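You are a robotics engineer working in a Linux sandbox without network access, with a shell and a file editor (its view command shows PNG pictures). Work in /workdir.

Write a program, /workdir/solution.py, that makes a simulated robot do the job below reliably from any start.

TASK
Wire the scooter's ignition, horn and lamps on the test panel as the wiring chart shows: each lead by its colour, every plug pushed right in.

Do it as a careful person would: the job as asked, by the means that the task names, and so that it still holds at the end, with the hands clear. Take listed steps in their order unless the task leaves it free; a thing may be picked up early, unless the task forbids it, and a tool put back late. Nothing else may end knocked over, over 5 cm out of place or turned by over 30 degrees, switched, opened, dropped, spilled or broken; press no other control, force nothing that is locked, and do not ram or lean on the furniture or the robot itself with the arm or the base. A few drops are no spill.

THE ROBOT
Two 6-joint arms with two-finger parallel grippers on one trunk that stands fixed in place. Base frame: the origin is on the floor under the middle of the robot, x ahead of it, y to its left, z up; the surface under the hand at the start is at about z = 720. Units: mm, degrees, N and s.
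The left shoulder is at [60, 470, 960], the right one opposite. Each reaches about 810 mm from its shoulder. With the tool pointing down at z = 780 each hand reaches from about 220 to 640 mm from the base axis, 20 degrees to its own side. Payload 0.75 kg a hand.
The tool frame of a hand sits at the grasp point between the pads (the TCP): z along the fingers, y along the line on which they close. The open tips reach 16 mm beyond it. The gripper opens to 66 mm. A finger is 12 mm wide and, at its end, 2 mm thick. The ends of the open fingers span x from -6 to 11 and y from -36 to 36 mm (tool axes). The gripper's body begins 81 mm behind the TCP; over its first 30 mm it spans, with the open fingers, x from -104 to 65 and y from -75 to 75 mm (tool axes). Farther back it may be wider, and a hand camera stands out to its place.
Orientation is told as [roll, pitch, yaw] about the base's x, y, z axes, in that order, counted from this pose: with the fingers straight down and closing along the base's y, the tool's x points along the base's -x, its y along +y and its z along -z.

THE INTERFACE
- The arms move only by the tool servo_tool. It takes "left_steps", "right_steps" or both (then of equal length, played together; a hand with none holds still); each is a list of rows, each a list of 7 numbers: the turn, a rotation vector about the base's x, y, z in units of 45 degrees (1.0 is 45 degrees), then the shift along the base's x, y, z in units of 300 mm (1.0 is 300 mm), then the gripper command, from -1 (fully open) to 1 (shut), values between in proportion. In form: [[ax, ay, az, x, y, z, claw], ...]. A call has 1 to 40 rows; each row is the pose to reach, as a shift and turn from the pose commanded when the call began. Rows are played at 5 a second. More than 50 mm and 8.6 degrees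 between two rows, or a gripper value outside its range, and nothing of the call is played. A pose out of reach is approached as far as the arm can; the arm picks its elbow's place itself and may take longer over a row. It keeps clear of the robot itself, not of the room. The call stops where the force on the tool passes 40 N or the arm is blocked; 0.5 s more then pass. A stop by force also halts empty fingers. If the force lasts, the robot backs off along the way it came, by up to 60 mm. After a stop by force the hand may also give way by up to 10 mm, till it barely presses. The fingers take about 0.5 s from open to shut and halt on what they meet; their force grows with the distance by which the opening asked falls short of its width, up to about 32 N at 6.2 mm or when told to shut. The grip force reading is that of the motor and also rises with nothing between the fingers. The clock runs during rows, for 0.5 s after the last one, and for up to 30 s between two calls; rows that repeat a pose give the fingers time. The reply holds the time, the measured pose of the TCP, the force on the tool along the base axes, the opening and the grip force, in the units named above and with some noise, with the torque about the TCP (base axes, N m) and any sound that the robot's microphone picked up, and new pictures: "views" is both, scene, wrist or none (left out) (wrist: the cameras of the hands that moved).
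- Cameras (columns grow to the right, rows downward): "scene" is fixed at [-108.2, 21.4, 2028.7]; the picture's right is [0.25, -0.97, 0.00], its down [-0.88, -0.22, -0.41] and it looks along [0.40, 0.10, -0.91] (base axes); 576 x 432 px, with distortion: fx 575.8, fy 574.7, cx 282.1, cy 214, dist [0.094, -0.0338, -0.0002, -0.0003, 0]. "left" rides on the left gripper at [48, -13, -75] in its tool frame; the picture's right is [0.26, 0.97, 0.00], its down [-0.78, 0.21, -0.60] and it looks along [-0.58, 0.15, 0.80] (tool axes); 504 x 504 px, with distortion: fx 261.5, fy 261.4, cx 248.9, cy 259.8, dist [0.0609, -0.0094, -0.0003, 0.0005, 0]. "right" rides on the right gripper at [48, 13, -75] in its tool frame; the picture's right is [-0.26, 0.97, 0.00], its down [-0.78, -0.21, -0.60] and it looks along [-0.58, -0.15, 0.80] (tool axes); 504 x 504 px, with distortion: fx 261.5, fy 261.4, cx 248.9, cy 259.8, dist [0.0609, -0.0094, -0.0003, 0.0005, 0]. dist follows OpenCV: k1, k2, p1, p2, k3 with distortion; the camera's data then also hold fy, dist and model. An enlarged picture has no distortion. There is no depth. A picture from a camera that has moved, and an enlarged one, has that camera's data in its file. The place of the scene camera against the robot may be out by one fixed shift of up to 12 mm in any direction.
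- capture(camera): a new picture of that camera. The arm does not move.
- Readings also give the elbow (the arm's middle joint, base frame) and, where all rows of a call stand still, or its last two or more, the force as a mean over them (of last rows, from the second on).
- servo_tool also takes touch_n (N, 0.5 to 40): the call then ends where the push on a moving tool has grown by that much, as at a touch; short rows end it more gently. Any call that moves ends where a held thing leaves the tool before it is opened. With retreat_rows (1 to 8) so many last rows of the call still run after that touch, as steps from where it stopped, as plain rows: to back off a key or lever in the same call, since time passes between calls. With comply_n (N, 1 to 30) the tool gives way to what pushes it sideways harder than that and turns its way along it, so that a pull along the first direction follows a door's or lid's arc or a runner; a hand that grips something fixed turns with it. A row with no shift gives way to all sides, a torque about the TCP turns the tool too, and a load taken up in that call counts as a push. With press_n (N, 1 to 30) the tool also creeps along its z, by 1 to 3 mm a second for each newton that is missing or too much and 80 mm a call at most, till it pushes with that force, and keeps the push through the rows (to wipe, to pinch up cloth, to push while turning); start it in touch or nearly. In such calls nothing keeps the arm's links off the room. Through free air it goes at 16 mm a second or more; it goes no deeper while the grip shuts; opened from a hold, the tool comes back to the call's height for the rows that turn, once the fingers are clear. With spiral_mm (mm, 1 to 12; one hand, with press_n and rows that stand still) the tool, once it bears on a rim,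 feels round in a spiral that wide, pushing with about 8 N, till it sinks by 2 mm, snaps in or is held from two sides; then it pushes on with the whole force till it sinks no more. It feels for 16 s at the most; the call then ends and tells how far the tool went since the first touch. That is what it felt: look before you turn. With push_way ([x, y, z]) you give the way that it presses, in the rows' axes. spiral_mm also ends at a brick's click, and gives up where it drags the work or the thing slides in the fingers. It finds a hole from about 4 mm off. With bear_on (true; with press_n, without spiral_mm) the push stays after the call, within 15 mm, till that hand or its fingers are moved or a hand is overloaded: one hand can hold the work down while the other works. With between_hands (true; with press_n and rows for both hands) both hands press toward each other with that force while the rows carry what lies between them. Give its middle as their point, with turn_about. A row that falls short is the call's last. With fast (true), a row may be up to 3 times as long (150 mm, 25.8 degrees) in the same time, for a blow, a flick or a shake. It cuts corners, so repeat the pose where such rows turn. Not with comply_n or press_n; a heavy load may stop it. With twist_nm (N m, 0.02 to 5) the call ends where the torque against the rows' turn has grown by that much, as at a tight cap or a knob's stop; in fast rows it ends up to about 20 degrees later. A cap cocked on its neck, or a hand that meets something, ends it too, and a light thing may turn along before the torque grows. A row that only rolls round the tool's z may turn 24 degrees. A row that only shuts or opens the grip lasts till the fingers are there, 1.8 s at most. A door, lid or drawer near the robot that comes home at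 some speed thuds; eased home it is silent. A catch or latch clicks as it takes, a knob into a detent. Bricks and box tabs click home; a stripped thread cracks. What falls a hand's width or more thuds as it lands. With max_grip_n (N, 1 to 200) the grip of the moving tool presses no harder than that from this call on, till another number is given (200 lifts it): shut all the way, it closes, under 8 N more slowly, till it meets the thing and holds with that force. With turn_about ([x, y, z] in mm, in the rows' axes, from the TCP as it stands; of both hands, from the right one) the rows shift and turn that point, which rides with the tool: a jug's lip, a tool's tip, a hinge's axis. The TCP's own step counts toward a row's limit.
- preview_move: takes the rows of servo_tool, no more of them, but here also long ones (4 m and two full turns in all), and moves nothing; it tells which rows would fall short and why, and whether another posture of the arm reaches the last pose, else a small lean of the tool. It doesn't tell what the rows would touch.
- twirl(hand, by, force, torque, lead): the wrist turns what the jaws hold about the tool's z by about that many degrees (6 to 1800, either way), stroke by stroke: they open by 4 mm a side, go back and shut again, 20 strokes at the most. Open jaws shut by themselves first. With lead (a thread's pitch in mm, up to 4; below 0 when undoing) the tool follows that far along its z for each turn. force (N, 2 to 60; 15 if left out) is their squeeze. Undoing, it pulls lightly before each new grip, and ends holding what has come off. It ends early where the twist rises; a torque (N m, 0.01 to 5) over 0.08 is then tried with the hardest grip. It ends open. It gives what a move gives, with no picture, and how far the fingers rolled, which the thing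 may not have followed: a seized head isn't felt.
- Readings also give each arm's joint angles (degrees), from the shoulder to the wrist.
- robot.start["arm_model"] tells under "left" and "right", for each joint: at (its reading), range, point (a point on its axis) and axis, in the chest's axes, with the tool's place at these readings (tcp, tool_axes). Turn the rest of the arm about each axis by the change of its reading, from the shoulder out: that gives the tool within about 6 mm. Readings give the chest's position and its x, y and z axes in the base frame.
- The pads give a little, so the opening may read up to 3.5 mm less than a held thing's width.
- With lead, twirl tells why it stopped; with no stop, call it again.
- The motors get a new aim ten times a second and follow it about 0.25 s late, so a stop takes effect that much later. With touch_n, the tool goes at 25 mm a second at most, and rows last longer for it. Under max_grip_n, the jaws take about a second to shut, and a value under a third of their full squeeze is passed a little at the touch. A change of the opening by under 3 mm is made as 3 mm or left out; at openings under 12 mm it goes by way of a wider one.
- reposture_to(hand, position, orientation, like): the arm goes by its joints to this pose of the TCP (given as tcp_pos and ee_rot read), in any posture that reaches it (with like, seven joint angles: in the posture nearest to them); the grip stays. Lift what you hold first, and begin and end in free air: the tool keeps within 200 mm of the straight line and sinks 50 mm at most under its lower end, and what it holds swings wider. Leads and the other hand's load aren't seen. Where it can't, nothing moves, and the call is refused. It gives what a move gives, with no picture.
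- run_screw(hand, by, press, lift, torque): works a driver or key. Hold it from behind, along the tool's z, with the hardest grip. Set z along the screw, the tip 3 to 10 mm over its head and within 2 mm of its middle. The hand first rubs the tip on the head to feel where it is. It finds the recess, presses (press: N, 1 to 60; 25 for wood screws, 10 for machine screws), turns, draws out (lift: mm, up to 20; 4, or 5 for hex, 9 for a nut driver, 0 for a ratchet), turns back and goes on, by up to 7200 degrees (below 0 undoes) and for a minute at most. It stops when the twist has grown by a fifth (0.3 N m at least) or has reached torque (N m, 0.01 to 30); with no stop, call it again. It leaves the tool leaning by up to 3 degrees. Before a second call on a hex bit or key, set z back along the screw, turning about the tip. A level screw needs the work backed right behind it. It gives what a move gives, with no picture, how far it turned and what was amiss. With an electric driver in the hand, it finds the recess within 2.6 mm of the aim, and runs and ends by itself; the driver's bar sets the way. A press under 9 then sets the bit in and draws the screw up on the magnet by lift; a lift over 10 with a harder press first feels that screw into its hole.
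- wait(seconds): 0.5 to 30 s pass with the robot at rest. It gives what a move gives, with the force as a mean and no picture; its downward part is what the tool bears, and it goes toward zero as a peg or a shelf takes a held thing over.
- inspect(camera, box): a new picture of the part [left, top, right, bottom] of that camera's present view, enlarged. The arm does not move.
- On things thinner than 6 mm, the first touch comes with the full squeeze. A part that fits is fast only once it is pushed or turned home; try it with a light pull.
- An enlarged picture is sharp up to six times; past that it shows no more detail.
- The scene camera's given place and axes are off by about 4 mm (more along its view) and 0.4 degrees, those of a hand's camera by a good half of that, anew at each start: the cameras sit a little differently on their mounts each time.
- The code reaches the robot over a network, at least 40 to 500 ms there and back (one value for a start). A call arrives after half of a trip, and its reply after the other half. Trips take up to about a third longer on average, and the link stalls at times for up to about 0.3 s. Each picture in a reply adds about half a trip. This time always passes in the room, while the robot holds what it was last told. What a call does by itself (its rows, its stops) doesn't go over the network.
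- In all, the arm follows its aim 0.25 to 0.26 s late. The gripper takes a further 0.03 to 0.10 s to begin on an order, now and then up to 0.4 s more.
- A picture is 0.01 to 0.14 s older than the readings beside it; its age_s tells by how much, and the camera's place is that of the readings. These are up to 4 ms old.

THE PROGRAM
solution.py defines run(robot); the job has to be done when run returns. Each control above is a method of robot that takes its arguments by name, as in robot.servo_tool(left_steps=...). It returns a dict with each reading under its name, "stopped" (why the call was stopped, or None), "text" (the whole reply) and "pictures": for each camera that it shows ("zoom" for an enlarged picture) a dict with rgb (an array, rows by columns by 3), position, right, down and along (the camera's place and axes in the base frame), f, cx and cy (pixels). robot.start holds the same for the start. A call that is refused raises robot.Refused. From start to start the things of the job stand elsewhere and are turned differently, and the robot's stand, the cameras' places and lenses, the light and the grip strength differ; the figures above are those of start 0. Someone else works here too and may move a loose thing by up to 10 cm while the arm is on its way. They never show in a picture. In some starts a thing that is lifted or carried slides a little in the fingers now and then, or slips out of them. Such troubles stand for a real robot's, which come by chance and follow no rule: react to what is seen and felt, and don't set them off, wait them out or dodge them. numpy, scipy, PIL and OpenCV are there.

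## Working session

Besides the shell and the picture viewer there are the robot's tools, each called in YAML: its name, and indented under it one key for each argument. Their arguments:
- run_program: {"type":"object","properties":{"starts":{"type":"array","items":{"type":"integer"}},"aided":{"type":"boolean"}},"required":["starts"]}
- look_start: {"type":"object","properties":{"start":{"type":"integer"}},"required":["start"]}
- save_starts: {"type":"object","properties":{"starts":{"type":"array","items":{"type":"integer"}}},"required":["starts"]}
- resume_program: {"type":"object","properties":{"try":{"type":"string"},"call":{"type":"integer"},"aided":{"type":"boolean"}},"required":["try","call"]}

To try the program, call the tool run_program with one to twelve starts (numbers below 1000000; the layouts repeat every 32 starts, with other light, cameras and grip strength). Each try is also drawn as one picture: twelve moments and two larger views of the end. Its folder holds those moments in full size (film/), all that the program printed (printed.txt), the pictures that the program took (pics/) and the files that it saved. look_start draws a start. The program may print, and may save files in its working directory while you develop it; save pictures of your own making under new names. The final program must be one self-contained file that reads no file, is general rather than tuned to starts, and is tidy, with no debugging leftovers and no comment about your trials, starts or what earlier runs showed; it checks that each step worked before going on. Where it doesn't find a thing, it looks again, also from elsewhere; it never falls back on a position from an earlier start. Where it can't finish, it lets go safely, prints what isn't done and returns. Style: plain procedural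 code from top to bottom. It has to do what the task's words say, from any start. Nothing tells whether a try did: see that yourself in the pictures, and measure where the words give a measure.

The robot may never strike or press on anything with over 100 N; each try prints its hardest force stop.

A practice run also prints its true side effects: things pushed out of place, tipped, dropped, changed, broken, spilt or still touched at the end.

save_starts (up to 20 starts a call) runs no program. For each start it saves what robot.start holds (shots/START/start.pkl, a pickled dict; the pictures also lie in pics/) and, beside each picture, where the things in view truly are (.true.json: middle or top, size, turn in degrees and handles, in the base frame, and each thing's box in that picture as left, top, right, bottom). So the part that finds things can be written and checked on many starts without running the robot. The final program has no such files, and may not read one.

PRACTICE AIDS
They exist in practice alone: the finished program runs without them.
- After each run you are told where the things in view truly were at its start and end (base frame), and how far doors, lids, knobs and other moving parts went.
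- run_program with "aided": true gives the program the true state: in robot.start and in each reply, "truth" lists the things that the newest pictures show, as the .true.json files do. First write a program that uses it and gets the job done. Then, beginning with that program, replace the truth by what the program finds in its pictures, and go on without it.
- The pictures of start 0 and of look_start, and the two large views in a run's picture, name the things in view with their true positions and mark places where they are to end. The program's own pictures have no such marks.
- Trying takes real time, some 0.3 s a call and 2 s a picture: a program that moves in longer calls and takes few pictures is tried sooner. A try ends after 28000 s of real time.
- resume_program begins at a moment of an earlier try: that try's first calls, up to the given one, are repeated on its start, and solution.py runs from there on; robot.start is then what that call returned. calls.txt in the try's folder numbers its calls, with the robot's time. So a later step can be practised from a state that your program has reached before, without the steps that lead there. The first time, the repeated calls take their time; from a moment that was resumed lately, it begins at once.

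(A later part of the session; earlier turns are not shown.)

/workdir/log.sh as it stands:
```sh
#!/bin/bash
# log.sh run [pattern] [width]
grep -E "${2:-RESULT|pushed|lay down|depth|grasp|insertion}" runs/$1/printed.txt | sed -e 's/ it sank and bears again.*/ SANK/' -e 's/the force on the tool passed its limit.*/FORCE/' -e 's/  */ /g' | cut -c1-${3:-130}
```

```bash
cd /workdir; cat plug.py; cat show.py; cat st.py; cat lib.py
```

```text
# ---------------------------------------------------------------- outlines

def sample(image, uv):
    uv = uv.astype(np.float32).reshape(len(uv), -1, 2)
    return cv2.remap(image, uv, None, cv2.INTER_LINEAR)


def spaced(lines):
    """Points along lines given as (start, end, count), and the lines' directions there."""
    return np.array([(a + (b - a) * s, unit(b - a)) for a, b, n in lines for s in (np.arange(n) + 0.7) / (n + 0.4)]).transpose(1, 0, 2)


def find_edges(pic, points, ways, reach):
    """The strongest edges within reach mm of the given edge points: pixels, normals, strengths and pixels to the mm."""
    uv = pixels(pic, points)
    along = pixels(pic, points + ways) - uv
    along /= norm(along, axis=1)[:, None] + 1e-9
    normal = along[:, ::-1] * [1, -1]
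    scale = pic['f'] / norm(points.mean(0) - pic['T'][:3, 3])
    reach = max(reach * scale, 1.2)
    offsets = np.arange(-np.ceil(reach) - 3, np.ceil(reach) + 3.1, 0.5)
    across = uv[:, None] + normal[:, None] * offsets[:, None]
    image = np.sqrt(pic['rgb'].astype(np.float32))
    profile = np.mean([sample(image, across + along[:, None] * s * scale) for s in (-0.6, -0.3, 0, 0.3, 0.6)], 0)
    slope = norm(gaussian_filter1d(profile, 1.5, axis=1, order=1), axis=2)
    crest = (slope[:, 1:-1] >= slope[:, 2:]) & (slope[:, 1:-1] > slope[:, :-2])
    i = (np.sqrt(slope[:, 1:-1]) * crest * np.exp(-0.7 * (offsets[1:-1] / reach) ** 2)).argmax(1) + 1
    a, b, c = (slope[np.arange(len(i)), i + k] for k in (-1, 0, 1))
    shift = offsets[i] + np.clip(0.25 * (a - c) / (a - 2 * b + c - 1e-9), -0.5, 0.5)
    return uv + normal * shift[:, None], normal, b, scale


def fit_outline(pics, outline, P, spread, reaches):
    """Fit a thing's pose to its edges in the pictures. Gives the pose and the share of its edges that were met."""
    v, prior = np.zeros(6), 1 / np.array(spread, float)
    for reach in reaches:
        pose, seen = P @ nudge(v), []
        for pic in pics:
            points, ways = outline(apply(inv(pose), pic['T'][:3, 3]))
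            seen.append((pic, points, *find_edges(pic, apply(pose, points), ways @ pose[:3, :3].T, reach)))

        def misses(v):
            return np.concatenate([((pixels(pic, apply(P @ nudge(v), points)) - uv) * normal).sum(1) / np.hypot(0.3, 0.06 * scale)
                                   for pic, points, uv, normal, _, scale in seen])

        clear = np.clip(np.concatenate([s[4] for s in seen]) / 0.2 - 0.3, 0, 1)
        for tolerance in np.array([5, 3, 2]) * max(reach, 0.6):
            weight = clear / np.sqrt(1 + (misses(v) / tolerance) ** 4)
            A = np.vstack([jacobian(misses, v, [0.01] * 6) * weight[:, None], np.diag(prior)])
            v = v - np.linalg.lstsq(A, np.r_[weight * misses(v), prior * v], rcond=None)[0]
    return P @ nudge(v), float(np.mean(clear / (1 + (misses(v) / 1.6) ** 4)))


def finger_outline(eye):
    corners = np.array([[12.2, 47.2, -6], [8.9, 33.35, 16], [-1.4, 33.25, 16], [-9.3, 35.45, -6]])
    return spaced([(a * [1, s, 1], b * [1, s, 1], n) for s in (-1, 1) for a, b, n in zip(corners, corners[1:], (8, 5, 8))])


def find_fingers(hand, pics):
    """Correct the camera's place on the hand by the open fingertips, which stay dark in all the pictures."""
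    dark = np.max([cv2.GaussianBlur(pic['rgb'], (0, 0), 0.6).mean(2) for pic in pics], 0).clip(0, 100).astype(np.float32)
    pic = dict(pics[0], rgb=cv2.merge([dark] * 3), T=state[hand]['mount'])
    points, ways = finger_outline(None)
    outward = np.cross(ways, points - pic['T'][:3, 3]) * np.sign(points[:, 1:2])
    outward /= norm(outward, axis=1)[:, None]
    shifts = np.mgrid[-8:8.1:0.7, -8:8.1:0.7, -8:8.1:2].reshape(3, -1).T @ pic['T'][:3, :3].T
    outer, inner = (sample(dark, pixels(pic, shifts[:, None] + points + s * outward)) for s in (1, -1))
    start = frame(p=shifts[np.abs((outer - inner).mean(1)).argmax()])
    P, share = fit_outline([pic], finger_outline, start, [0.3] * 3 + [3] * 3, [1, 0.7, 0.5])
    if share > 0.6:
        tip = apply(inv(pic['T']) @ P, FINGERTIP)
        calibrate(hand, lambda x: (apply(inv(tool_camera(hand, x)), FINGERTIP) - tip) / [0.2, 0.2, 0.7])
    return share, P


# ---------------------------------------------------------------- plugs
# A plug's frame sits in the middle of its eight-sided body, z toward the pin, x out of one of the flats.

RADIUS, BODY, PIN_TIP, TAIL = 6.5, 12.5, 26.5, 22.5
FINGERTIP = np.array([3.7, 0.0, 16.0])
HUES = {'red': (3, 10, 0.5), 'yellow': (48, 7, 0.6), 'green': (131, 25, 0.35), 'blue': (221, 11, 0.45), 'purple': (284, 25, 0.35)}
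HOPS = [s * np.array(hop) for s in (-1, 1) for hop in [(0, 18, 0, 0, 0, 0), (0, 36, 0, 0, 0, 0), (0, 0, 0, 8, 0, 0), (0, 0, 0, 0, 0, 3.5), (0, 0, 0, 0, 0, 7)]]


def colour_map(rgb, colour):
    """How much each pixel looks like a lead of this colour, from 0 to 1."""
    hue, saturation, value = cv2.split(cv2.cvtColor(cv2.GaussianBlur(rgb, (0, 0), 0.7).astype(np.float32) / 255, cv2.COLOR_RGB2HSV))
    if colour == 'white':
        return np.clip((0.26 - saturation) / 0.08, 0, 1) * np.clip((value - 0.42) / 0.2, 0, 1)
    middle, width, least = HUES[colour]
    return (np.clip((width - np.abs(wrap(hue - middle))) / 4 + 0.5, 0, 1) * np.clip((saturation - least) / 0.15 + 0.5, 0, 1)
            * np.clip((value - 0.1) / 0.08, 0, 1))


def heading_of(v):
    return np.degrees(np.arctan2(v[1], v[0]))


def plug_frame(centre, axis, up=UP):
    side = unit(np.cross(axis, up + np.array([1e-6, 2e-6, 0])))
    return frame(np.c_[np.cross(side, axis), side, axis], centre)


def lying_plug(x, y, z, heading):
    return plug_frame((x, y, z), zyz(heading, 90)[:, 2])


def plug_outline(eye):
    """The edges of a plug that are seen from this place in its frame."""
    flats = np.array([zyz(45 * i, 90)[:, 2] for i in range(8)])
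    corners = RADIUS * (flats + np.roll(flats, -1, 0)) / (1 + np.sqrt(0.5))
    facing = flats @ eye - RADIUS > 0.08 * norm(eye)
    end = BODY * UP
    lines = [(corners[i] - end, corners[i] + end, 8) for i in range(8) if facing[i] or facing[i - 7]]
    lines += [(corners[i - 1] + s * end, corners[i] + s * end, 3) for i in range(8) for s in (-1, 1)
              if facing[i] or (s * eye[2] - BODY > 0.35 * norm(eye) and s > 0)]
    side = unit(np.cross(UP, eye))
    for s, length, wide, narrow in ((-1, TAIL - BODY, 4.4, 2.5), (1, PIN_TIP - BODY - 3, 1.5, 1.5)):
        hidden = max(0, BODY - s * eye[2]) / max(norm(eye[:2]), 1) * RADIUS / length
        if hidden < 0.6:
            for base, top in ((k * wide * side + s * end, k * narrow * side + s * (BODY + length) * UP) for k in (-1, 1)):
                lines.append((base + (top - base) * hidden, top, 3))
            lines += [(PIN_TIP * UP - 0.3 * side, PIN_TIP * UP + 0.3 * side, 2)] * (s > 0)
    return spaced(lines or [(corners[i - 1] - end, corners[i] - end, 3) for i in range(8)])


def plug_likeness(pic, tint, centres, axes):
    """For many poses at once: how much of the plug's shape has the colour, less how much of its surroundings has."""
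    inside = [(a, b, 0) for a in (-10, -5, 0, 5, 10) for b in (-5, 0, 5)] + [(-16, 2, 0), (-16, -2, 0), (-20, 0, 0), (-24, 0, 0)]
    outside = [(a, s * b, c) for s in (-1, 1) for a, b, c in
               [(-9, 9.5, 0), (-3, 9.5, 0), (3, 9.5, 0), (9, 9.5, 0), (-16, 6.5, -1), (-21, 5.5, -1), (15, 3.5, 1), (15, 5.5, 1)]]
    a, b, beyond = np.array(inside + outside, float).T[:, :, None]
    view = centres - pic['T'][:3, 3]
    view /= norm(view, axis=1)[:, None]
    side = np.cross(axes, view)
    side /= norm(side, axis=1)[:, None] + 1e-9
    cap = np.cross(view, side) * RADIUS * np.abs((axes * view).sum(1))[:, None]
    values = sample(tint, pixels(pic, centres[:, None] + a * axes[:, None] + b * side[:, None] + beyond * cap[:, None]))
    return values[:, :len(inside)].mean(1) - values[:, len(inside):].mean(1)


def match_plug(pics, colour, P, spread, sway):
    """The pose near P whose shape fits the colour best. spread: how far its middle may be off (3 x 3); sway: its direction."""
    random = np.random.default_rng(0)
    tints = [cv2.GaussianBlur(colour_map(pic['rgb'], colour), (0, 0), 0.8 * pic['f'] / norm(P[:3, 3] - pic['T'][:3, 3])) for pic in pics]
    guesses = np.r_[P[:3, 3], P[:3, 2]] + np.c_[random.normal(size=(3000, 3)) @ spread, random.normal(size=(3000, 3)) * sway]
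    for size in (1.5, 1.0, 0.6, 0.3, 0):
        guesses[:, 3:] /= norm(guesses[:, 3:], axis=1)[:, None]
        scores = np.mean([plug_likeness(pic, tint, guesses[:, :3], guesses[:, 3:]) for pic, tint in zip(pics, tints)], 0)
        best = guesses[np.argsort(-scores)[:40]]
        guesses = np.repeat(best, 25, 0) + random.normal(size=(1000, 6)) * size * [1, 1, 1, 0.08, 0.08, 0.08]
    middle = best[:8].mean(0)
    return plug_frame(middle[:3], unit(middle[3:]), P[:3, 0]), scores.max()


def fit_plug(pic, P, rounds=3):
    """Fit a plug's edges, starting at P and hopping on from the best fit so far. Gives the pose and the share of edges met."""
    spread = (10, 10, 15, 4, 4, 4)
    best = P, 0
    for hops in [[np.zeros(6)]] + [HOPS] * rounds:
        start = best[0] if best[1] > 0.55 else P
        facing = plug_frame(start[:3, 3], start[:3, 2], pic['T'][:3, 3] - start[:3, 3])
        fits = [fit_outline([pic], plug_outline, facing @ nudge(hop) @ nudge([0, 0, roll, 0, 0, 0]), spread, [2.2, 1.4, 0.8])
                for hop in hops for roll in (-15, 0, 15)]
        fits = [fit for fit in fits if abs(unit(fit[0][:3, 3] - pic['T'][:3, 3]) @ fit[0][:3, 2]) < 0.88]
        fits = [fit_outline([pic], plug_outline, pose, spread, [1.2, 0.7, 0.4]) for pose, _ in sorted(fits, key=lambda fit: -fit[1])[:3]]
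        before, best = best[1], max(fits + [best], key=lambda fit: fit[1])
        if best[1] > 0.88 or best[1] < before + 0.01:
            break
    return best


def spot_plugs(pic, colour):
    """Rough poses of whatever in the picture may be a plug of this colour, the likeliest first."""
    centre, half = np.array([-45, 0, PLATE_Z]), np.array([200, 480])
    plan = flatten(pic, colour_map(pic['rgb'], colour), centre, half, 1)
    blobs = cv2.GaussianBlur(plan, (0, 0), 4.5) - cv2.GaussianBlur(plan, (0, 0), 13)
    tops = np.argwhere((blobs > 0.2) & (blobs == cv2.dilate(blobs, np.ones((21, 21)))))
    found = []
    for top in sorted(tops, key=lambda top: -blobs[tuple(top)])[:10]:
        place = centre + np.r_[top - half, 0]
        ray = unit(place - pic['T'][:3, 3])
        found.append(match_plug([pic], colour, frame(p=place), 3 * np.eye(3) + 12 * np.outer(ray, ray), (10, 10, 3)))
    return [P for P, score in sorted(found, key=lambda fit: -fit[1]) if score > 0.5]
import sys
exec(open('/workdir/lib.py').read())
# usage: show.py rundir cols size n n n-m ...
run,cols,size=sys.argv[1],int(sys.argv[2]),int(sys.argv[3])
ims=[]; ns=[]
for a in sys.argv[4:]:
    if a[0].isdigit():
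        b=a.split('-'); ns+=['p%03d'%i for i in range(int(b[0]),int(b[-1])+1)]
    else:
        import re
        ns+=[m.group(1) for m in re.finditer(r' %s (p\d\d\d)'%a, open(f'/workdir/runs/{run}/printed.txt').read())]
for n in ns:
    if not os.path.exists(f'/workdir/runs/{run}/{n}.pkl'): continue
    pic=load(run,n); im=bright(pic['rgb'])
    if pic['plug'] is not None:
        P=pic['plug']; X,_=plug_outline(apply(inv(P),pic['T'][:3,3])); X=np.vstack([X,[[0,0,PIN_TIP]]])
        for u in pixels(pic,apply(P,X)): cv2.circle(im,tuple(np.clip(u+.5,-999,999).astype(int)),1,(255,0,255),-1)
    k=size/im.shape[1]; im=cv2.resize(im,None,fx=k,fy=k,interpolation=cv2.INTER_AREA if k<1 else cv2.INTER_CUBIC)
    cv2.putText(im,n+' '+pic['what'],(3,14),0,0.5,(0,255,255),1); ims.append(im)
sheet(ims,cols)
import pickle,sys
d=pickle.load(open(f'/workdir/runs/{sys.argv[1]}/{sys.argv[2]}.pkl','rb'))
pickle.dump(d.get('state',d),open('/workdir/tmp/st.pkl','wb'))
import os
for f in ('core.py','panel.py','plug.py','job.py','dev.py'):
    exec(open('/workdir/'+f).read())
def load(run,n):
    d=pickle.load(open(f'/workdir/runs/{run}/{n}.pkl','rb')); state.update(d.get('state',{})); 
    if 'marks' not in state: state['marks']=draw_marks()
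    pic=d['pic']
    if 'png' in pic: pic['rgb']=cv2.imdecode(np.frombuffer(pic['png'],np.uint8),1)
    pic['plug']=d.get('plug'); pic['what']=d.get('what','')
    return pic
def bright(rgb,g=0.7): return (255*(rgb[:,:,::-1]/255.)**g).astype(np.uint8).copy()
def overlay(pic,P,k=3,half=40,g=0.7):
    im=cv2.resize(bright(pic['rgb'],g),None,fx=k,fy=k,interpolation=cv2.INTER_CUBIC)
    X,_=plug_outline(apply(inv(P),pic['T'][:3,3])); X=np.vstack([X,[[0,0,PIN_TIP]]])
    for u in pixels(pic,apply(P,X)): cv2.circle(im,tuple(((u+.5)*k).astype(int)),1,(255,0,255),-1)
    c=(pixels(pic,P[:3,3])+.5)*k; s=half*k*pic['f']/norm(P[:3,3]-pic['T'][:3,3])
    M=np.array([[s/200,0,c[0]-s],[0,s/200,c[1]-s]])
    return cv2.warpAffine(im,M,(400,400),flags=cv2.WARP_INVERSE_MAP|cv2.INTER_LINEAR)
def sheet(ims,cols,name='m'):
    H=max(i.shape[0] for i in ims);W=max(i.shape[1] for i in ims)
    ims=[np.pad(i,((0,H-i.shape[0]),(0,W-i.shape[1]),(0,0))) for i in ims]
    while len(ims)%cols: ims.append(ims[0]*0)
    cv2.imwrite(f'/workdir/tmp/{name}.png',np.vstack([np.hstack(ims[i:i+cols]) for i in range(0,len(ims),cols)]))
class Fake: pass
def offline(s):
    import json
    r=Fake(); r.start=pickle.load(open(f'/workdir/shots/{s}/start.pkl','rb')); start_up(r)
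    state['x']=np.zeros(66); state['seated']={}; state['prices']={}; state['at work']=None
    state['x'][3:6]=[*CENTRES[s],768]
import json
CENTRES={int(k):v for k,v in json.load(open('/workdir/centres.json')).items()} if os.path.exists('/workdir/centres.json') else {}
```

View /workdir/start0/pics/000_scene.png

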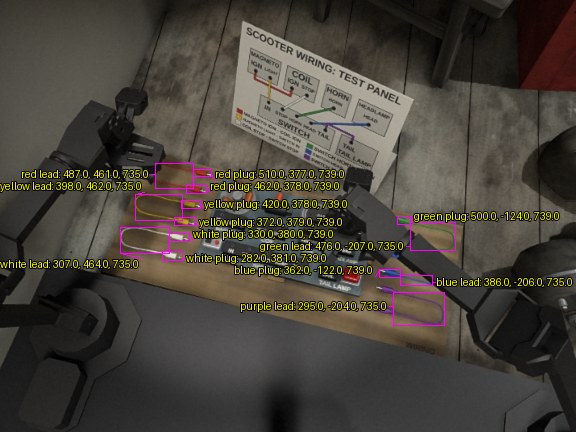

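run_program:
  starts: [30,5]

```text
start 30: the program ran to its end; ended at 1111 s after 670 calls; force stops 0; side effects: none; picture: runs/027_start30/film.png
truly, at the start (base frame, mm): red lead middle [635.0, 439.0, 735.0]; red plug middle [609.0, 355.0, 739.0], turned -1.0 degrees; red plug middle [657.0, 355.0, 739.0], turned -1.0 degrees; yellow lead middle [545.0, 440.0, 735.0]; yellow plug middle [519.0, 357.0, 739.0], turned -1.0 degrees; yellow plug middle [567.0, 356.0, 739.0], turned -1.0 degrees; white lead middle [454.0, 441.0, 735.0]; white plug middle [429.0, 358.0, 739.0], turned -1.0 degrees; white plug middle [477.0, 357.0, 739.0], turned -1.0 degrees; green lead middle [625.0, -230.0, 735.0]; green plug middle [601.0, -146.0, 739.0], turned -1.0 degrees; green plug middle [649.0, -146.0, 739.0], turned -1.0 degrees; blue lead middle [535.0, -228.0, 735.0]; blue plug middle [511.0, -144.0, 739.0], turned -1.0 degrees; blue plug middle [559.0, -145.0, 739.0], turned -1.0 degrees; purple lead middle [444.0, -227.0, 735.0]
truly, at the end (base frame, mm): red lead middle [582.0, 228.0, 841.0]; red plug middle [546.0, 268.0, 779.0], turned -164.0 degrees; red plug middle [545.0, 168.0, 780.0], turned -130.0 degrees; yellow lead middle [531.0, 194.0, 832.0]; yellow plug middle [477.0, 222.0, 779.0], turned -180.0 degrees; yellow plug middle [545.0, 228.0, 779.0], turned -170.0 degrees; white lead middle [517.0, 186.0, 822.0]; white plug middle [544.0, 128.0, 779.0], turned 143.0 degrees; white plug middle [477.0, 182.0, 779.0], turned -176.0 degrees; green lead middle [505.0, 123.0, 805.0]; green plug middle [476.0, 142.0, 779.0], turned 83.0 degrees; green plug middle [543.0, 56.0, 779.0], turned -9.0 degrees; blue lead middle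 [520.0, 45.0, 806.0]; blue plug middle [476.0, 102.0, 779.0], turned 105.0 degrees; blue plug middle [542.0, -34.0, 779.0], turned 57.0 degrees; purple lead middle [501.0, 23.0, 843.0]

start 5: the program ran to its end; ended at 853 s after 544 calls; force stops 0; side effects: none; picture: runs/027_start5/film.png
truly, at the start (base frame, mm): red lead middle [471.0, 467.0, 735.0]; red plug middle [448.0, 383.0, 739.0], turned 1.0 degrees; red plug middle [496.0, 384.0, 739.0], turned 1.0 degrees; yellow lead middle [382.0, 466.0, 735.0]; yellow plug middle [358.0, 382.0, 739.0], turned 1.0 degrees; yellow plug middle [406.0, 383.0, 739.0], turned 1.0 degrees; white lead middle [291.0, 465.0, 735.0]; white plug middle [268.0, 381.0, 739.0], turned 1.0 degrees; white plug middle [316.0, 382.0, 739.0], turned 1.0 degrees; green lead middle [478.0, -201.0, 735.0]; green plug middle [453.0, -118.0, 739.0], turned 1.0 degrees; green plug middle [501.0, -117.0, 739.0], turned 1.0 degrees; blue lead middle [388.0, -202.0, 735.0]; blue plug middle [363.0, -119.0, 739.0], turned 1.0 degrees; blue plug middle [411.0, -118.0, 739.0], turned 1.0 degrees; purple lead middle [297.0, -203.0, 735.0]
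truly, at the end (base frame, mm): red lead middle [424.0, 254.0, 841.0]; red plug middle [389.0, 293.0, 779.0], turned -143.0 degrees; red plug middle [390.0, 193.0, 779.0], turned -118.0 degrees; yellow lead middle [368.0, 278.0, 848.0]; yellow plug middle [322.0, 245.0, 779.0], turned -143.0 degrees; yellow plug middle [389.0, 253.0, 779.0], turned -164.0 degrees; white lead middle [364.0, 146.0, 811.0]; white plug middle [390.0, 153.0, 779.0], turned 169.0 degrees; white plug middle [322.0, 205.0, 779.0], turned -123.0 degrees; green lead middle [333.0, 124.0, 797.0]; green plug middle [322.0, 165.0, 779.0], turned 47.0 degrees; green plug middle [391.0, 81.0, 779.0], turned 14.0 degrees; blue lead middle [371.0, 67.0, 811.0]; blue plug middle [323.0, 125.0, 779.0], turned 101.0 degrees; blue plug middle [392.0, -9.0, 779.0], turned 31.0 degrees; purple lead middle [361.0, 62.0, 817.0]
```

```bash
cd /workdir; ./log.sh 027_start30 "RESULT|pushed|rest|grasp|STOP |SHORT|LOST|short|Error" 220
```

```text
 57.3 l grasp 3.20 (32, 50, 0, 0) [62.7 253.1 -28.5] -89.70 | 69 255 139 q -11 48 44 -1 87 -2 g 65.9
 103.1 l pushed 4 [0.4 0.2 -9.2] 8 9 [0.6 -0.0 -10.3] 11 13 [-0.1 -0.0 -10.8] 13 17 [-1.1 0.3 -15.2] 13 * 20 [-0.8 0.2 -15.4] 16 * | -11 156 21 q -40 41 101 81 46 -130 g 12.6
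 107.0 l short -0.66 | -19 148 40 q -42 38 102 78 47 -128 g 25.6
RESULT red MAGNETO IGN True
 112.8 l grasp 2.81 (32, 56, -12, 0) [98.6 230.3 -24.1] -16.42 | 75 260 143 q -10 36 66 -2 63 -2 g 65.7
 171.8 l pushed 4 [1.7 -0.0 -8.7] 12 9 [1.8 -0.2 -9.4] 16 13 [0.5 -0.6 -11.2] 16 17 [-0.4 -0.6 -11.8] 20 20 [-0.5 -0.5 -12.3] 26 22 [-1.0 -0.2 -13.9] 25 | -10 58 22 q -48 48 89 82 48 -127 g 12.6
 176.2 l short 2.26 | -20 52 36 q -50 45 90 79 49 -125 g 25.6
 191.6 l pushed 12 [1.4 -0.5 28.1] 12 17 [1.1 -0.5 27.7] 17 22 [0.6 0.4 26.9] 21 * 26 [0.5 0.3 26.6] 25 * | -5 60 43 q -48 45 89 80 49 -126 g 6.3
 195.4 l short 0.67 | -12 54 63 q -49 42 90 78 50 -124 g 26.2
RESULT red COIL IGN True
 202.4 l grasp 1.35 (32, 50, 0, 0) [20.2 253.1 -27.3] -89.24 | 29 253 141 q -12 38 63 -2 79 -2 g 65.9
 250.0 l pushed 4 [1.2 -0.3 -8.7] 8 9 [1.3 -0.3 -9.7] 12 13 [0.8 -0.2 -10.5] 16 17 [-0.0 -0.2 -11.6] 19 20 [-0.8 -0.1 -12.4] 19 22 [-0.7 -0.5 -12.8] 21 | -11 118 23 q -42 41 101 86 41 -129 g 12.6
 255.3 l short 3.62 | -18 111 43 q -43 38 101 83 42 -127 g 25.6
 273.2 l pushed 12 [1.5 -0.7 30.6] 15 17 [0.7 0.7 29.1] 19 22 [0.6 0.5 28.8] 24 26 [0.5 0.4 28.0] 29 28 [0.5 0.3 27.9] 30 | -4 120 45 q -42 39 100 83 42 -127 g 6.1
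 277.0 l short 1.73 | -12 118 63 q -43 36 101 80 43 -124 g 26.0
 294.8 l pushed 12 [2.4 -0.4 28.3] 13 17 [1.5 0.1 27.5] 17 22 [1.4 0.1 27.4] 22 26 [1.4 0.1 27.3] 27 28 [1.3 0.1 27.1] 29 | -3 120 44 q -42 39 99 81 43 -125 g 5.9
 298.6 l short 1.08 | -11 114 63 q -43 36 100 79 44 -123 g 25.8
 314.1 l pushed 12 [0.7 -0.1 27.2] 12 17 [0.8 -0.1 27.2] 15 22 [0.5 0.1 26.4] 21 * 26 [0.1 0.3 25.7] 25 * | -4 120 43 q -42 40 98 80 43 -123 g 6.1
 317.7 l short 0.05 | -12 116 61 q -43 37 99 77 45 -121 g 26.0
RESULT yellow MAGNETO LIGHT True
 323.5 l grasp 2.26 (32, 56, 24, 0) [-16.6 215.2 -20.1] 161.14 | -18 249 154 q -13 27 78 -1 74 -2 g 65.9
 364.3 l pushed 4 [0.1 -0.4 -10.5] 10 9 [-0.1 -0.3 -11.3] 15 13 [-0.6 -0.1 -15.3] 13 * 17 [-0.6 -0.2 -15.4] 16 * | -77 110 19 q -53 42 105 81 56 -142 g 12.4
 368.2 l short -0.44 | -86 105 32 q -54 40 105 78 57 -140 g 26.5
RESULT yellow SWITCH IN True
 375.6 l grasp 0.86 (32, 50, 0, 0) [-69.1 253.0 -27.3] -89.67 | -62 250 144 q -14 20 92 -2 68 -2 g 65.9
 443.2 l pushed 4 [8.8 3.2 -4.2] 17 | -68 73 29 q -55 45 95 75 60 -136 g 12.6
 447.9 l rest 2.54 50 ([-150.0 160.0 -28.5], -105.00) | -67 72 41 q -55 43 95 74 60 -134 g 12.6
 464.6 l rest 1.77 50 ([-150.0 160.0 -28.5], 15.00) | -145 168 9 q -10 33 114 -56 51 -45 g 12.6
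 517.9 l pushed 4 [-0.6 -0.2 -9.6] 11 9 [-0.5 -0.4 -10.5] 12 13 [-0.5 -0.3 -13.9] 10 * 17 [-0.7 -0.0 -14.8] 13 * | -73 72 22 q -52 42 96 64 52 -127 g 12.6
 521.7 l short 0.22 | -80 66 41 q -54 39 96 62 54 -124 g 25.6
RESULT white SWITCH STOP True
dumped SWITCH_STOP at 521.7
 527.7 l grasp 8.27 (32, 61, -12, 0) [-111.2 237.2 -25.4] 135.41 | -141 154 154 q -31 13 100 -2 66 -2 g 65.5
 568.9 l pushed 4 [0.1 -0.1 -9.4] 10 9 [-0.2 -0.1 -10.7] 9 13 [-0.6 -0.1 -14.4] 10 * 17 [-0.6 -0.2 -14.7] 13 * | -10 19 21 q -52 51 85 88 50 -131 g 12.6
 572.8 l short -0.49 | -19 13 39 q -53 49 86 86 51 -130 g 25.6
RESULT white COIL STOP True
dumped COIL_STOP at 572.8
 582.5 r grasp 14.91 (21, 50, -24, 2.90) [109.6 -252.3 -28.6] 90.41 | 39 -299 126 q 28 33 78 0 41 2 g 65.9
 631.5 r pushed 4 [3.9 1.0 -4.2] 9 9 [-0.5 -0.8 -11.2] 13 13 [-0.8 -1.0 -11.6] 16 17 [-1.3 -1.3 -13.5] 16 20 [-1.6 -2.1 -16.1] 18 * 22 [-1.2 -1.6 -17.1] 20 * | -10 -56 19 q 54 63 51 -49 30 67 g 12.6
 635.3 r short -0.21 | -21 -56 36 q 55 60 54 -49 31 68 g 25.6
RESULT green HORN HORN True
 639.5 r grasp 20.82 (24, 105, -12, 1.40) [48.8 -208.9 -24.3] -145.72 | 31 -270 154 q 31 42 53 1 70 4 g 65.7
 654.4 r rest 13.98 50 ([-150.0 -160.0 -28.5], -15.00) | 43 -213 16 q 30 50 74 38 23 -33 g 12.6
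 676.0 r rest 11.47 50 ([-150.0 -160.0 -28.5], 105.00) | -159 -156 8 q 66 48 80 -49 58 -66 g 12.6
 699.3 r rest inf None None | -147 -169 8 q 38 43 91 58 45 74 g 12.4
 703.7 r STOP [0.7 1.7 2.6] stopped in row 9 (right hand): the force on the tool changed by as much as was asked; the commanded | -149 -170 -22 q 38 47 91 61 43 69 g 12.4
 714.0 r grasp 11.32 (32, 61, 0, 0) [-147.5 -165.7 -29.2] 132.10 | -142 -157 152 q 51 44 50 1 90 2 g 65.9
 756.5 r pushed 4 [2.6 1.9 -1.7] 10 9 [-0.3 -1.6 -11.1] 12 13 [-0.9 -1.7 -14.7] 13 * 17 [-0.9 -1.8 -14.7] 15 * | -73 28 19 q 59 66 53 -86 14 95 g 12.6
 760.3 r short -0.18 | -82 21 34 q 60 62 59 -93 14 104 g 25.6
RESULT green SWITCH HORN True
 765.0 r grasp 3.90 (32, 56, 0, 0) [19.9 -252.4 -28.4] 89.96 | -10 -273 147 q 33 34 70 0 62 3 g 65.7
 802.5 r pushed 4 [5.2 2.0 -1.9] 12 | -3 -140 32 q 51 52 77 -89 31 112 g 12.6
 805.8 r rest 4.55 50 ([-150.0 -160.0 -28.5], 105.00) | -3 -138 45 q 51 51 77 -86 31 108 g 12.6
 852.1 r pushed 4 [0.7 -0.3 -7.6] 13 9 [0.9 -0.5 -7.7] 18 13 [0.8 -0.5 -8.0] 22 17 [-1.8 -1.6 -15.1] 20 * 20 [-1.6 -1.3 -15.4] 21 * | -6 -142 23 q 50 52 72 -62 30 86 g 12.6
 856.0 r short -0.01 | -15 -145 38 q 51 49 75 -60 31 84 g 25.6
RESULT blue HEADLAMP HEAD True
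 861.0 r grasp 12.05 (32, 105, 0, 0) [-24.9 -222.0 -25.9] -98.79 | -143 -150 154 q 51 43 50 0 88 4 g 65.5
 877.5 r rest 7.81 50 ([-150.0 -200.0 -28.5], 120.00) | -25 -227 15 q 30 47 76 32 44 -68 g 12.6
 899.3 r rest 9.09 50 ([-150.0 -160.0 -28.5], 105.00) | -143 -208 8 q 33 45 86 49 58 65 g 12.6
 912.8 r rest 6.19 50 ([-150.0 -160.0 -28.5], 105.00) | -146 -170 8 q 38 43 91 58 44 74 g 12.6
 935.1 r grasp 6.16 (32, 61, 0, 0) [-151.3 -176.8 -28.7] 128.83 | -142 -151 147 q 51 46 46 1 91 2 g 65.5
 980.4 r pushed 4 [2.8 0.8 -7.1] 12 9 [-0.1 -1.2 -13.8] 12 13 [-0.6 -1.6 -16.3] 14 * 17 [-0.8 -1.8 -16.2] 14 * | -76 -11 18 q 62 62 61 -90 29 109 g 12.6
 984.0 r short -0.26 | -88 -15 27 q 63 59 65 -90 29 110 g 25.6
RESULT blue SWITCH HEAD True
 989.6 r grasp 2.52 (32, 56, 0, 0) [-69.9 -252.3 -28.6] 89.71 | -60 -248 151 q 38 39 57 0 84 4 g 65.7
1032.5 r pushed 4 [2.1 0.0 -7.2] 12 9 [2.1 -0.1 -7.4] 17 13 [-1.2 -1.3 -15.2] 16 * 17 [-1.5 -1.4 -16.3] 17 * | -78 -119 20 q 58 49 87 -98 33 125 g 12.6
1036.3 r short -0.18 | -88 -121 31 q 59 46 90 -96 33 124 g 25.6
RESULT purple TAIL LAMP TAIL True
1042.0 r grasp 11.16 (32, 90, 0, 0) [-109.0 -223.7 -27.6] -154.89 | -109 -248 156 q 41 31 71 0 79 4 g 65.5
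1057.9 r rest 5.24 50 ([-90.0 -245.0 -28.5], -30.00) | -110 -222 12 q 44 42 81 -3 52 24 g 12.6
1100.9 r pushed 4 [2.4 -0.3 -6.9] 14 9 [1.6 -0.4 -7.8] 18 13 [-0.7 -1.5 -15.4] 15 * 17 [-0.7 -1.5 -15.5] 18 * | -75 -49 19 q 61 59 60 -58 37 86 g 12.6
1104.9 r short -0.37 | -85 -50 34 q 62 56 63 -58 37 86 g 25.6
RESULT purple SWITCH TAIL True
```

```bash
cd /workdir; ./log.sh 027_start5 "RESULT|pushed|rest|grasp|STOP |SHORT|LOST|short|Error" 220
```

```text
 67.1 l grasp 1.26 (32, 50, 0, 0) [62.2 252.9 -27.7] -89.65 | 66 252 143 q -15 14 101 7 64 -2 g 66.1
 109.1 l pushed 4 [0.4 0.6 -9.3] 15 9 [0.7 0.7 -9.7] 20 13 [0.7 0.6 -10.5] 21 17 [0.6 0.5 -11.0] 26 20 [0.2 0.0 -12.7] 24 22 [-0.2 0.1 -14.1] 24 | -6 154 22 q -58 34 119 70 60 -144 g 12.8
 113.7 l short 3.99 | -14 145 39 q -59 31 118 67 62 -142 g 25.5
 125.5 l pushed 12 [0.8 0.1 26.2] 10 * 17 [0.8 0.3 26.0] 17 * | -2 158 43 q -57 31 118 67 62 -142 g 6.7
 129.2 l short -0.63 | -8 151 61 q -58 28 118 65 64 -140 g 25.5
RESULT red MAGNETO IGN True
 135.2 l grasp 3.97 (24, 50, -12, 1.40) [100.7 229.0 -27.2] -17.94 | 73 257 148 q -14 6 112 7 47 -4 g 65.5
 183.9 l pushed 4 [0.4 0.8 -8.7] 14 9 [0.4 0.7 -9.4] 16 13 [0.4 0.6 -9.5] 19 17 [0.5 0.4 -10.2] 20 20 [0.3 0.3 -10.3] 22 22 [0.2 0.1 -11.1] 25 | -8 56 24 q -65 37 108 71 58 -136 g 12.8
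 188.3 l short 3.88 | -15 48 43 q -67 35 108 69 60 -133 g 25.8
 201.7 l pushed 12 [1.0 -0.8 30.9] 16 17 [0.8 0.2 27.7] 18 * 22 [0.2 0.2 26.4] 22 * | -3 59 43 q -65 35 107 69 60 -133 g 6.4
 205.5 l short -0.49 | -11 51 63 q -66 33 107 67 62 -131 g 25.5
RESULT red COIL IGN True
 211.3 l grasp 1.60 (32, 50, 0, 0) [19.6 253.5 -27.4] -89.40 | 31 252 146 q -16 8 109 6 63 -2 g 65.5
 252.3 l pushed 4 [1.8 0.7 -12.1] 12 9 [1.7 1.1 -12.8] 18 13 [1.0 0.9 -13.7] 19 17 [0.4 0.5 -15.7] 18 20 [0.2 0.6 -17.2] 21 22 [0.1 0.6 -18.5] 23 * | -8 119 17 q -60 31 127 91 48 -147 g 12.5
 256.0 l short -0.23 | -16 113 31 q -61 28 128 88 48 -144 g 25.5
RESULT yellow MAGNETO LIGHT True
 262.1 l grasp 2.64 (32, 50, 24, 0) [-19.1 217.0 -21.5] 157.52 | -21 251 154 q -19 -1 119 6 62 -2 g 65.5
 299.8 l pushed 4 [-0.3 0.8 -9.1] 13 9 [-0.1 0.6 -9.6] 19 13 [0.0 0.6 -10.1] 20 17 [0.2 0.9 -14.2] 18 * 20 [0.3 0.8 -14.3] 21 * | -71 107 23 q -66 40 103 47 77 -149 g 12.5
 303.5 l short -0.43 | -75 95 40 q -67 39 102 46 80 -147 g 26.4
RESULT yellow SWITCH IN True
 309.9 l grasp 1.64 (32, 50, 0, 0) [-71.3 254.0 -27.2] -89.53 | -61 247 147 q -22 -7 127 6 60 -3 g 66.1
 355.0 l pushed 4 [-0.2 0.5 -8.6] 11 9 [0.0 0.4 -9.1] 17 13 [0.3 0.3 -10.3] 19 17 [0.0 0.2 -13.9] 16 * 20 [-0.1 0.1 -14.4] 19 * | -72 65 23 q -69 45 93 45 83 -146 g 12.5
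 358.7 l short 0.44 | -74 55 39 q -70 44 91 44 86 -144 g 25.5
RESULT white SWITCH STOP True
dumped SWITCH_STOP at 358.7
 372.7 l grasp 2.59 (32, 50, -12, 0) [-119.6 216.8 -22.6] 144.30 | -111 260 153 q -25 -17 136 7 61 -60 g 65.5
 411.5 l pushed 4 [-0.2 0.3 -9.0] 11 9 [0.1 0.1 -9.6] 14 13 [0.2 -0.1 -10.7] 19 17 [-0.2 0.1 -14.3] 16 * 20 [-0.3 0.1 -14.4] 17 * | -10 17 21 q -70 43 102 78 63 -137 g 12.8
 415.1 l short 0.18 | -18 11 39 q -71 41 102 76 64 -135 g 25.8
RESULT white COIL STOP True
dumped COIL_STOP at 415.1
 424.4 r grasp 6.50 (24, 50, -12, 1.40) [109.1 -252.1 -28.8] 90.19 | 80 -278 126 q 36 29 81 5 58 -2 g 66.1
 467.9 r pushed 4 [-0.2 0.6 -8.3] 9 9 [0.1 0.8 -8.7] 16 13 [0.1 0.7 -9.4] 14 17 [-1.6 -0.4 -13.9] 17 * 20 [-1.2 -0.5 -14.8] 18 * | -9 -54 21 q 67 52 75 -66 35 95 g 12.8
 471.5 r short -0.05 | -16 -57 40 q 68 48 77 -64 35 94 g 25.8
RESULT green HORN HORN True
 476.5 r grasp 15.63 (24, 75, -24, 1.40) [50.0 -209.7 -23.6] -144.31 | 68 -244 150 q 40 40 56 5 85 0 g 65.8
 489.5 r rest 11.98 61 ([-150.0 -160.0 -28.5], 165.00) | 52 -215 18 q 35 46 76 33 55 -25 g 12.8
 533.1 r pushed 4 [-0.3 0.5 -9.7] 13 9 [-0.4 0.4 -10.1] 13 13 [-1.0 -0.4 -15.2] 16 * 17 [-0.9 -0.5 -15.2] 18 * | -69 34 22 q 72 58 58 -39 30 59 g 12.8
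 536.8 r short -0.71 | -74 27 36 q 72 55 61 -39 30 60 g 25.8
RESULT green SWITCH HORN True
 542.6 r grasp 1.81 (32, 56, 0, 0) [19.2 -251.1 -28.0] 89.74 | 26 -246 152 q 42 32 69 5 79 -1 g 65.8
 588.8 r pushed 4 [-0.2 1.0 -8.5] 13 9 [-0.1 0.8 -9.0] 14 13 [-0.9 0.3 -10.3] 17 17 [-1.6 -0.4 -11.6] 17 20 [-1.5 -0.4 -13.7] 17 * 22 [-1.8 -0.3 -14.7] 19 * | -10 -145 20 q 64 42 102 -105 35 137 g 12.8
 592.4 r short 0.08 | -19 -150 34 q 65 38 105 -104 36 135 g 25.8
RESULT blue HEADLAMP HEAD True
 598.5 r grasp 11.41 (32, 105, 0, 0) [-20.5 -222.4 -27.8] -160.56 | -22 -245 153 q 47 26 80 5 76 0 g 65.8
 615.8 r rest 7.31 50 ([45.0 -245.0 -28.5], 0.00) | -24 -224 11 q 53 34 100 -15 34 49 g 12.5
 666.5 r pushed 4 [-0.7 5.5 -5.8] 13 | -67 -6 29 q 56 52 72 72 33 -90 g 12.8
 710.2 r pushed 4 [2.1 3.5 -2.2] 13 9 [0.4 1.5 -7.2] 13 13 [-1.3 -1.1 -13.2] 12 17 [-1.4 -1.4 -13.4] 15 20 [-1.6 -1.4 -13.9] 20 22 [-1.5 -1.3 -14.3] 22 * | -73 -13 18 q 69 50 88 -140 23 154 g 12.8
 713.9 r short 2.19 | -78 -21 31 q 69 47 91 -140 23 154 g 25.8
 731.0 r pushed 12 [-0.5 -0.9 27.4] 10 17 [-0.6 -0.8 27.3] 15 22 [-0.8 -0.9 27.4] 21 26 [-0.7 -0.7 27.3] 23 28 [-0.6 -0.8 27.2] 24 | -72 -13 42 q 69 47 90 -141 24 155 g 6.1
 734.7 r short -0.04 | -77 -21 61 q 69 43 93 -140 23 154 g 26.1
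RESULT blue SWITCH HEAD True
 741.0 r grasp 3.26 (32, 56, 0, 0) [-70.8 -250.9 -28.2] 89.81 | -64 -246 149 q 51 20 90 5 71 -1 g 66.1
 787.9 r pushed 4 [-1.4 2.0 -8.2] 16 9 [-1.0 2.2 -8.4] 20 13 [-0.9 2.1 -8.6] 24 17 [-1.0 -0.7 -16.5] 22 * 20 [-0.7 -0.4 -16.7] 25 * | -67 -125 18 q 47 41 105 112 38 -139 g 12.8
 791.6 r short -0.11 | -62 -138 31 q 46 38 107 108 37 -137 g 25.8
RESULT purple TAIL LAMP TAIL True
 797.6 r grasp 8.50 (24, 50, -24, 1.40) [-88.1 -210.1 -22.5] -151.67 | -113 -240 156 q 57 16 95 4 70 -1 g 65.8
 841.1 r pushed 4 [-1.3 1.7 -7.9] 12 9 [-1.2 1.7 -8.0] 15 13 [-1.2 -1.4 -13.1] 12 17 [-1.3 -1.9 -14.0] 15 * 20 [-1.3 -1.6 -15.2] 16 * | -68 -57 22 q 54 46 90 97 29 -118 g 12.5
 844.8 r short 0.24 | -64 -67 42 q 53 42 92 95 29 -116 g 25.5
RESULT purple SWITCH TAIL True
```

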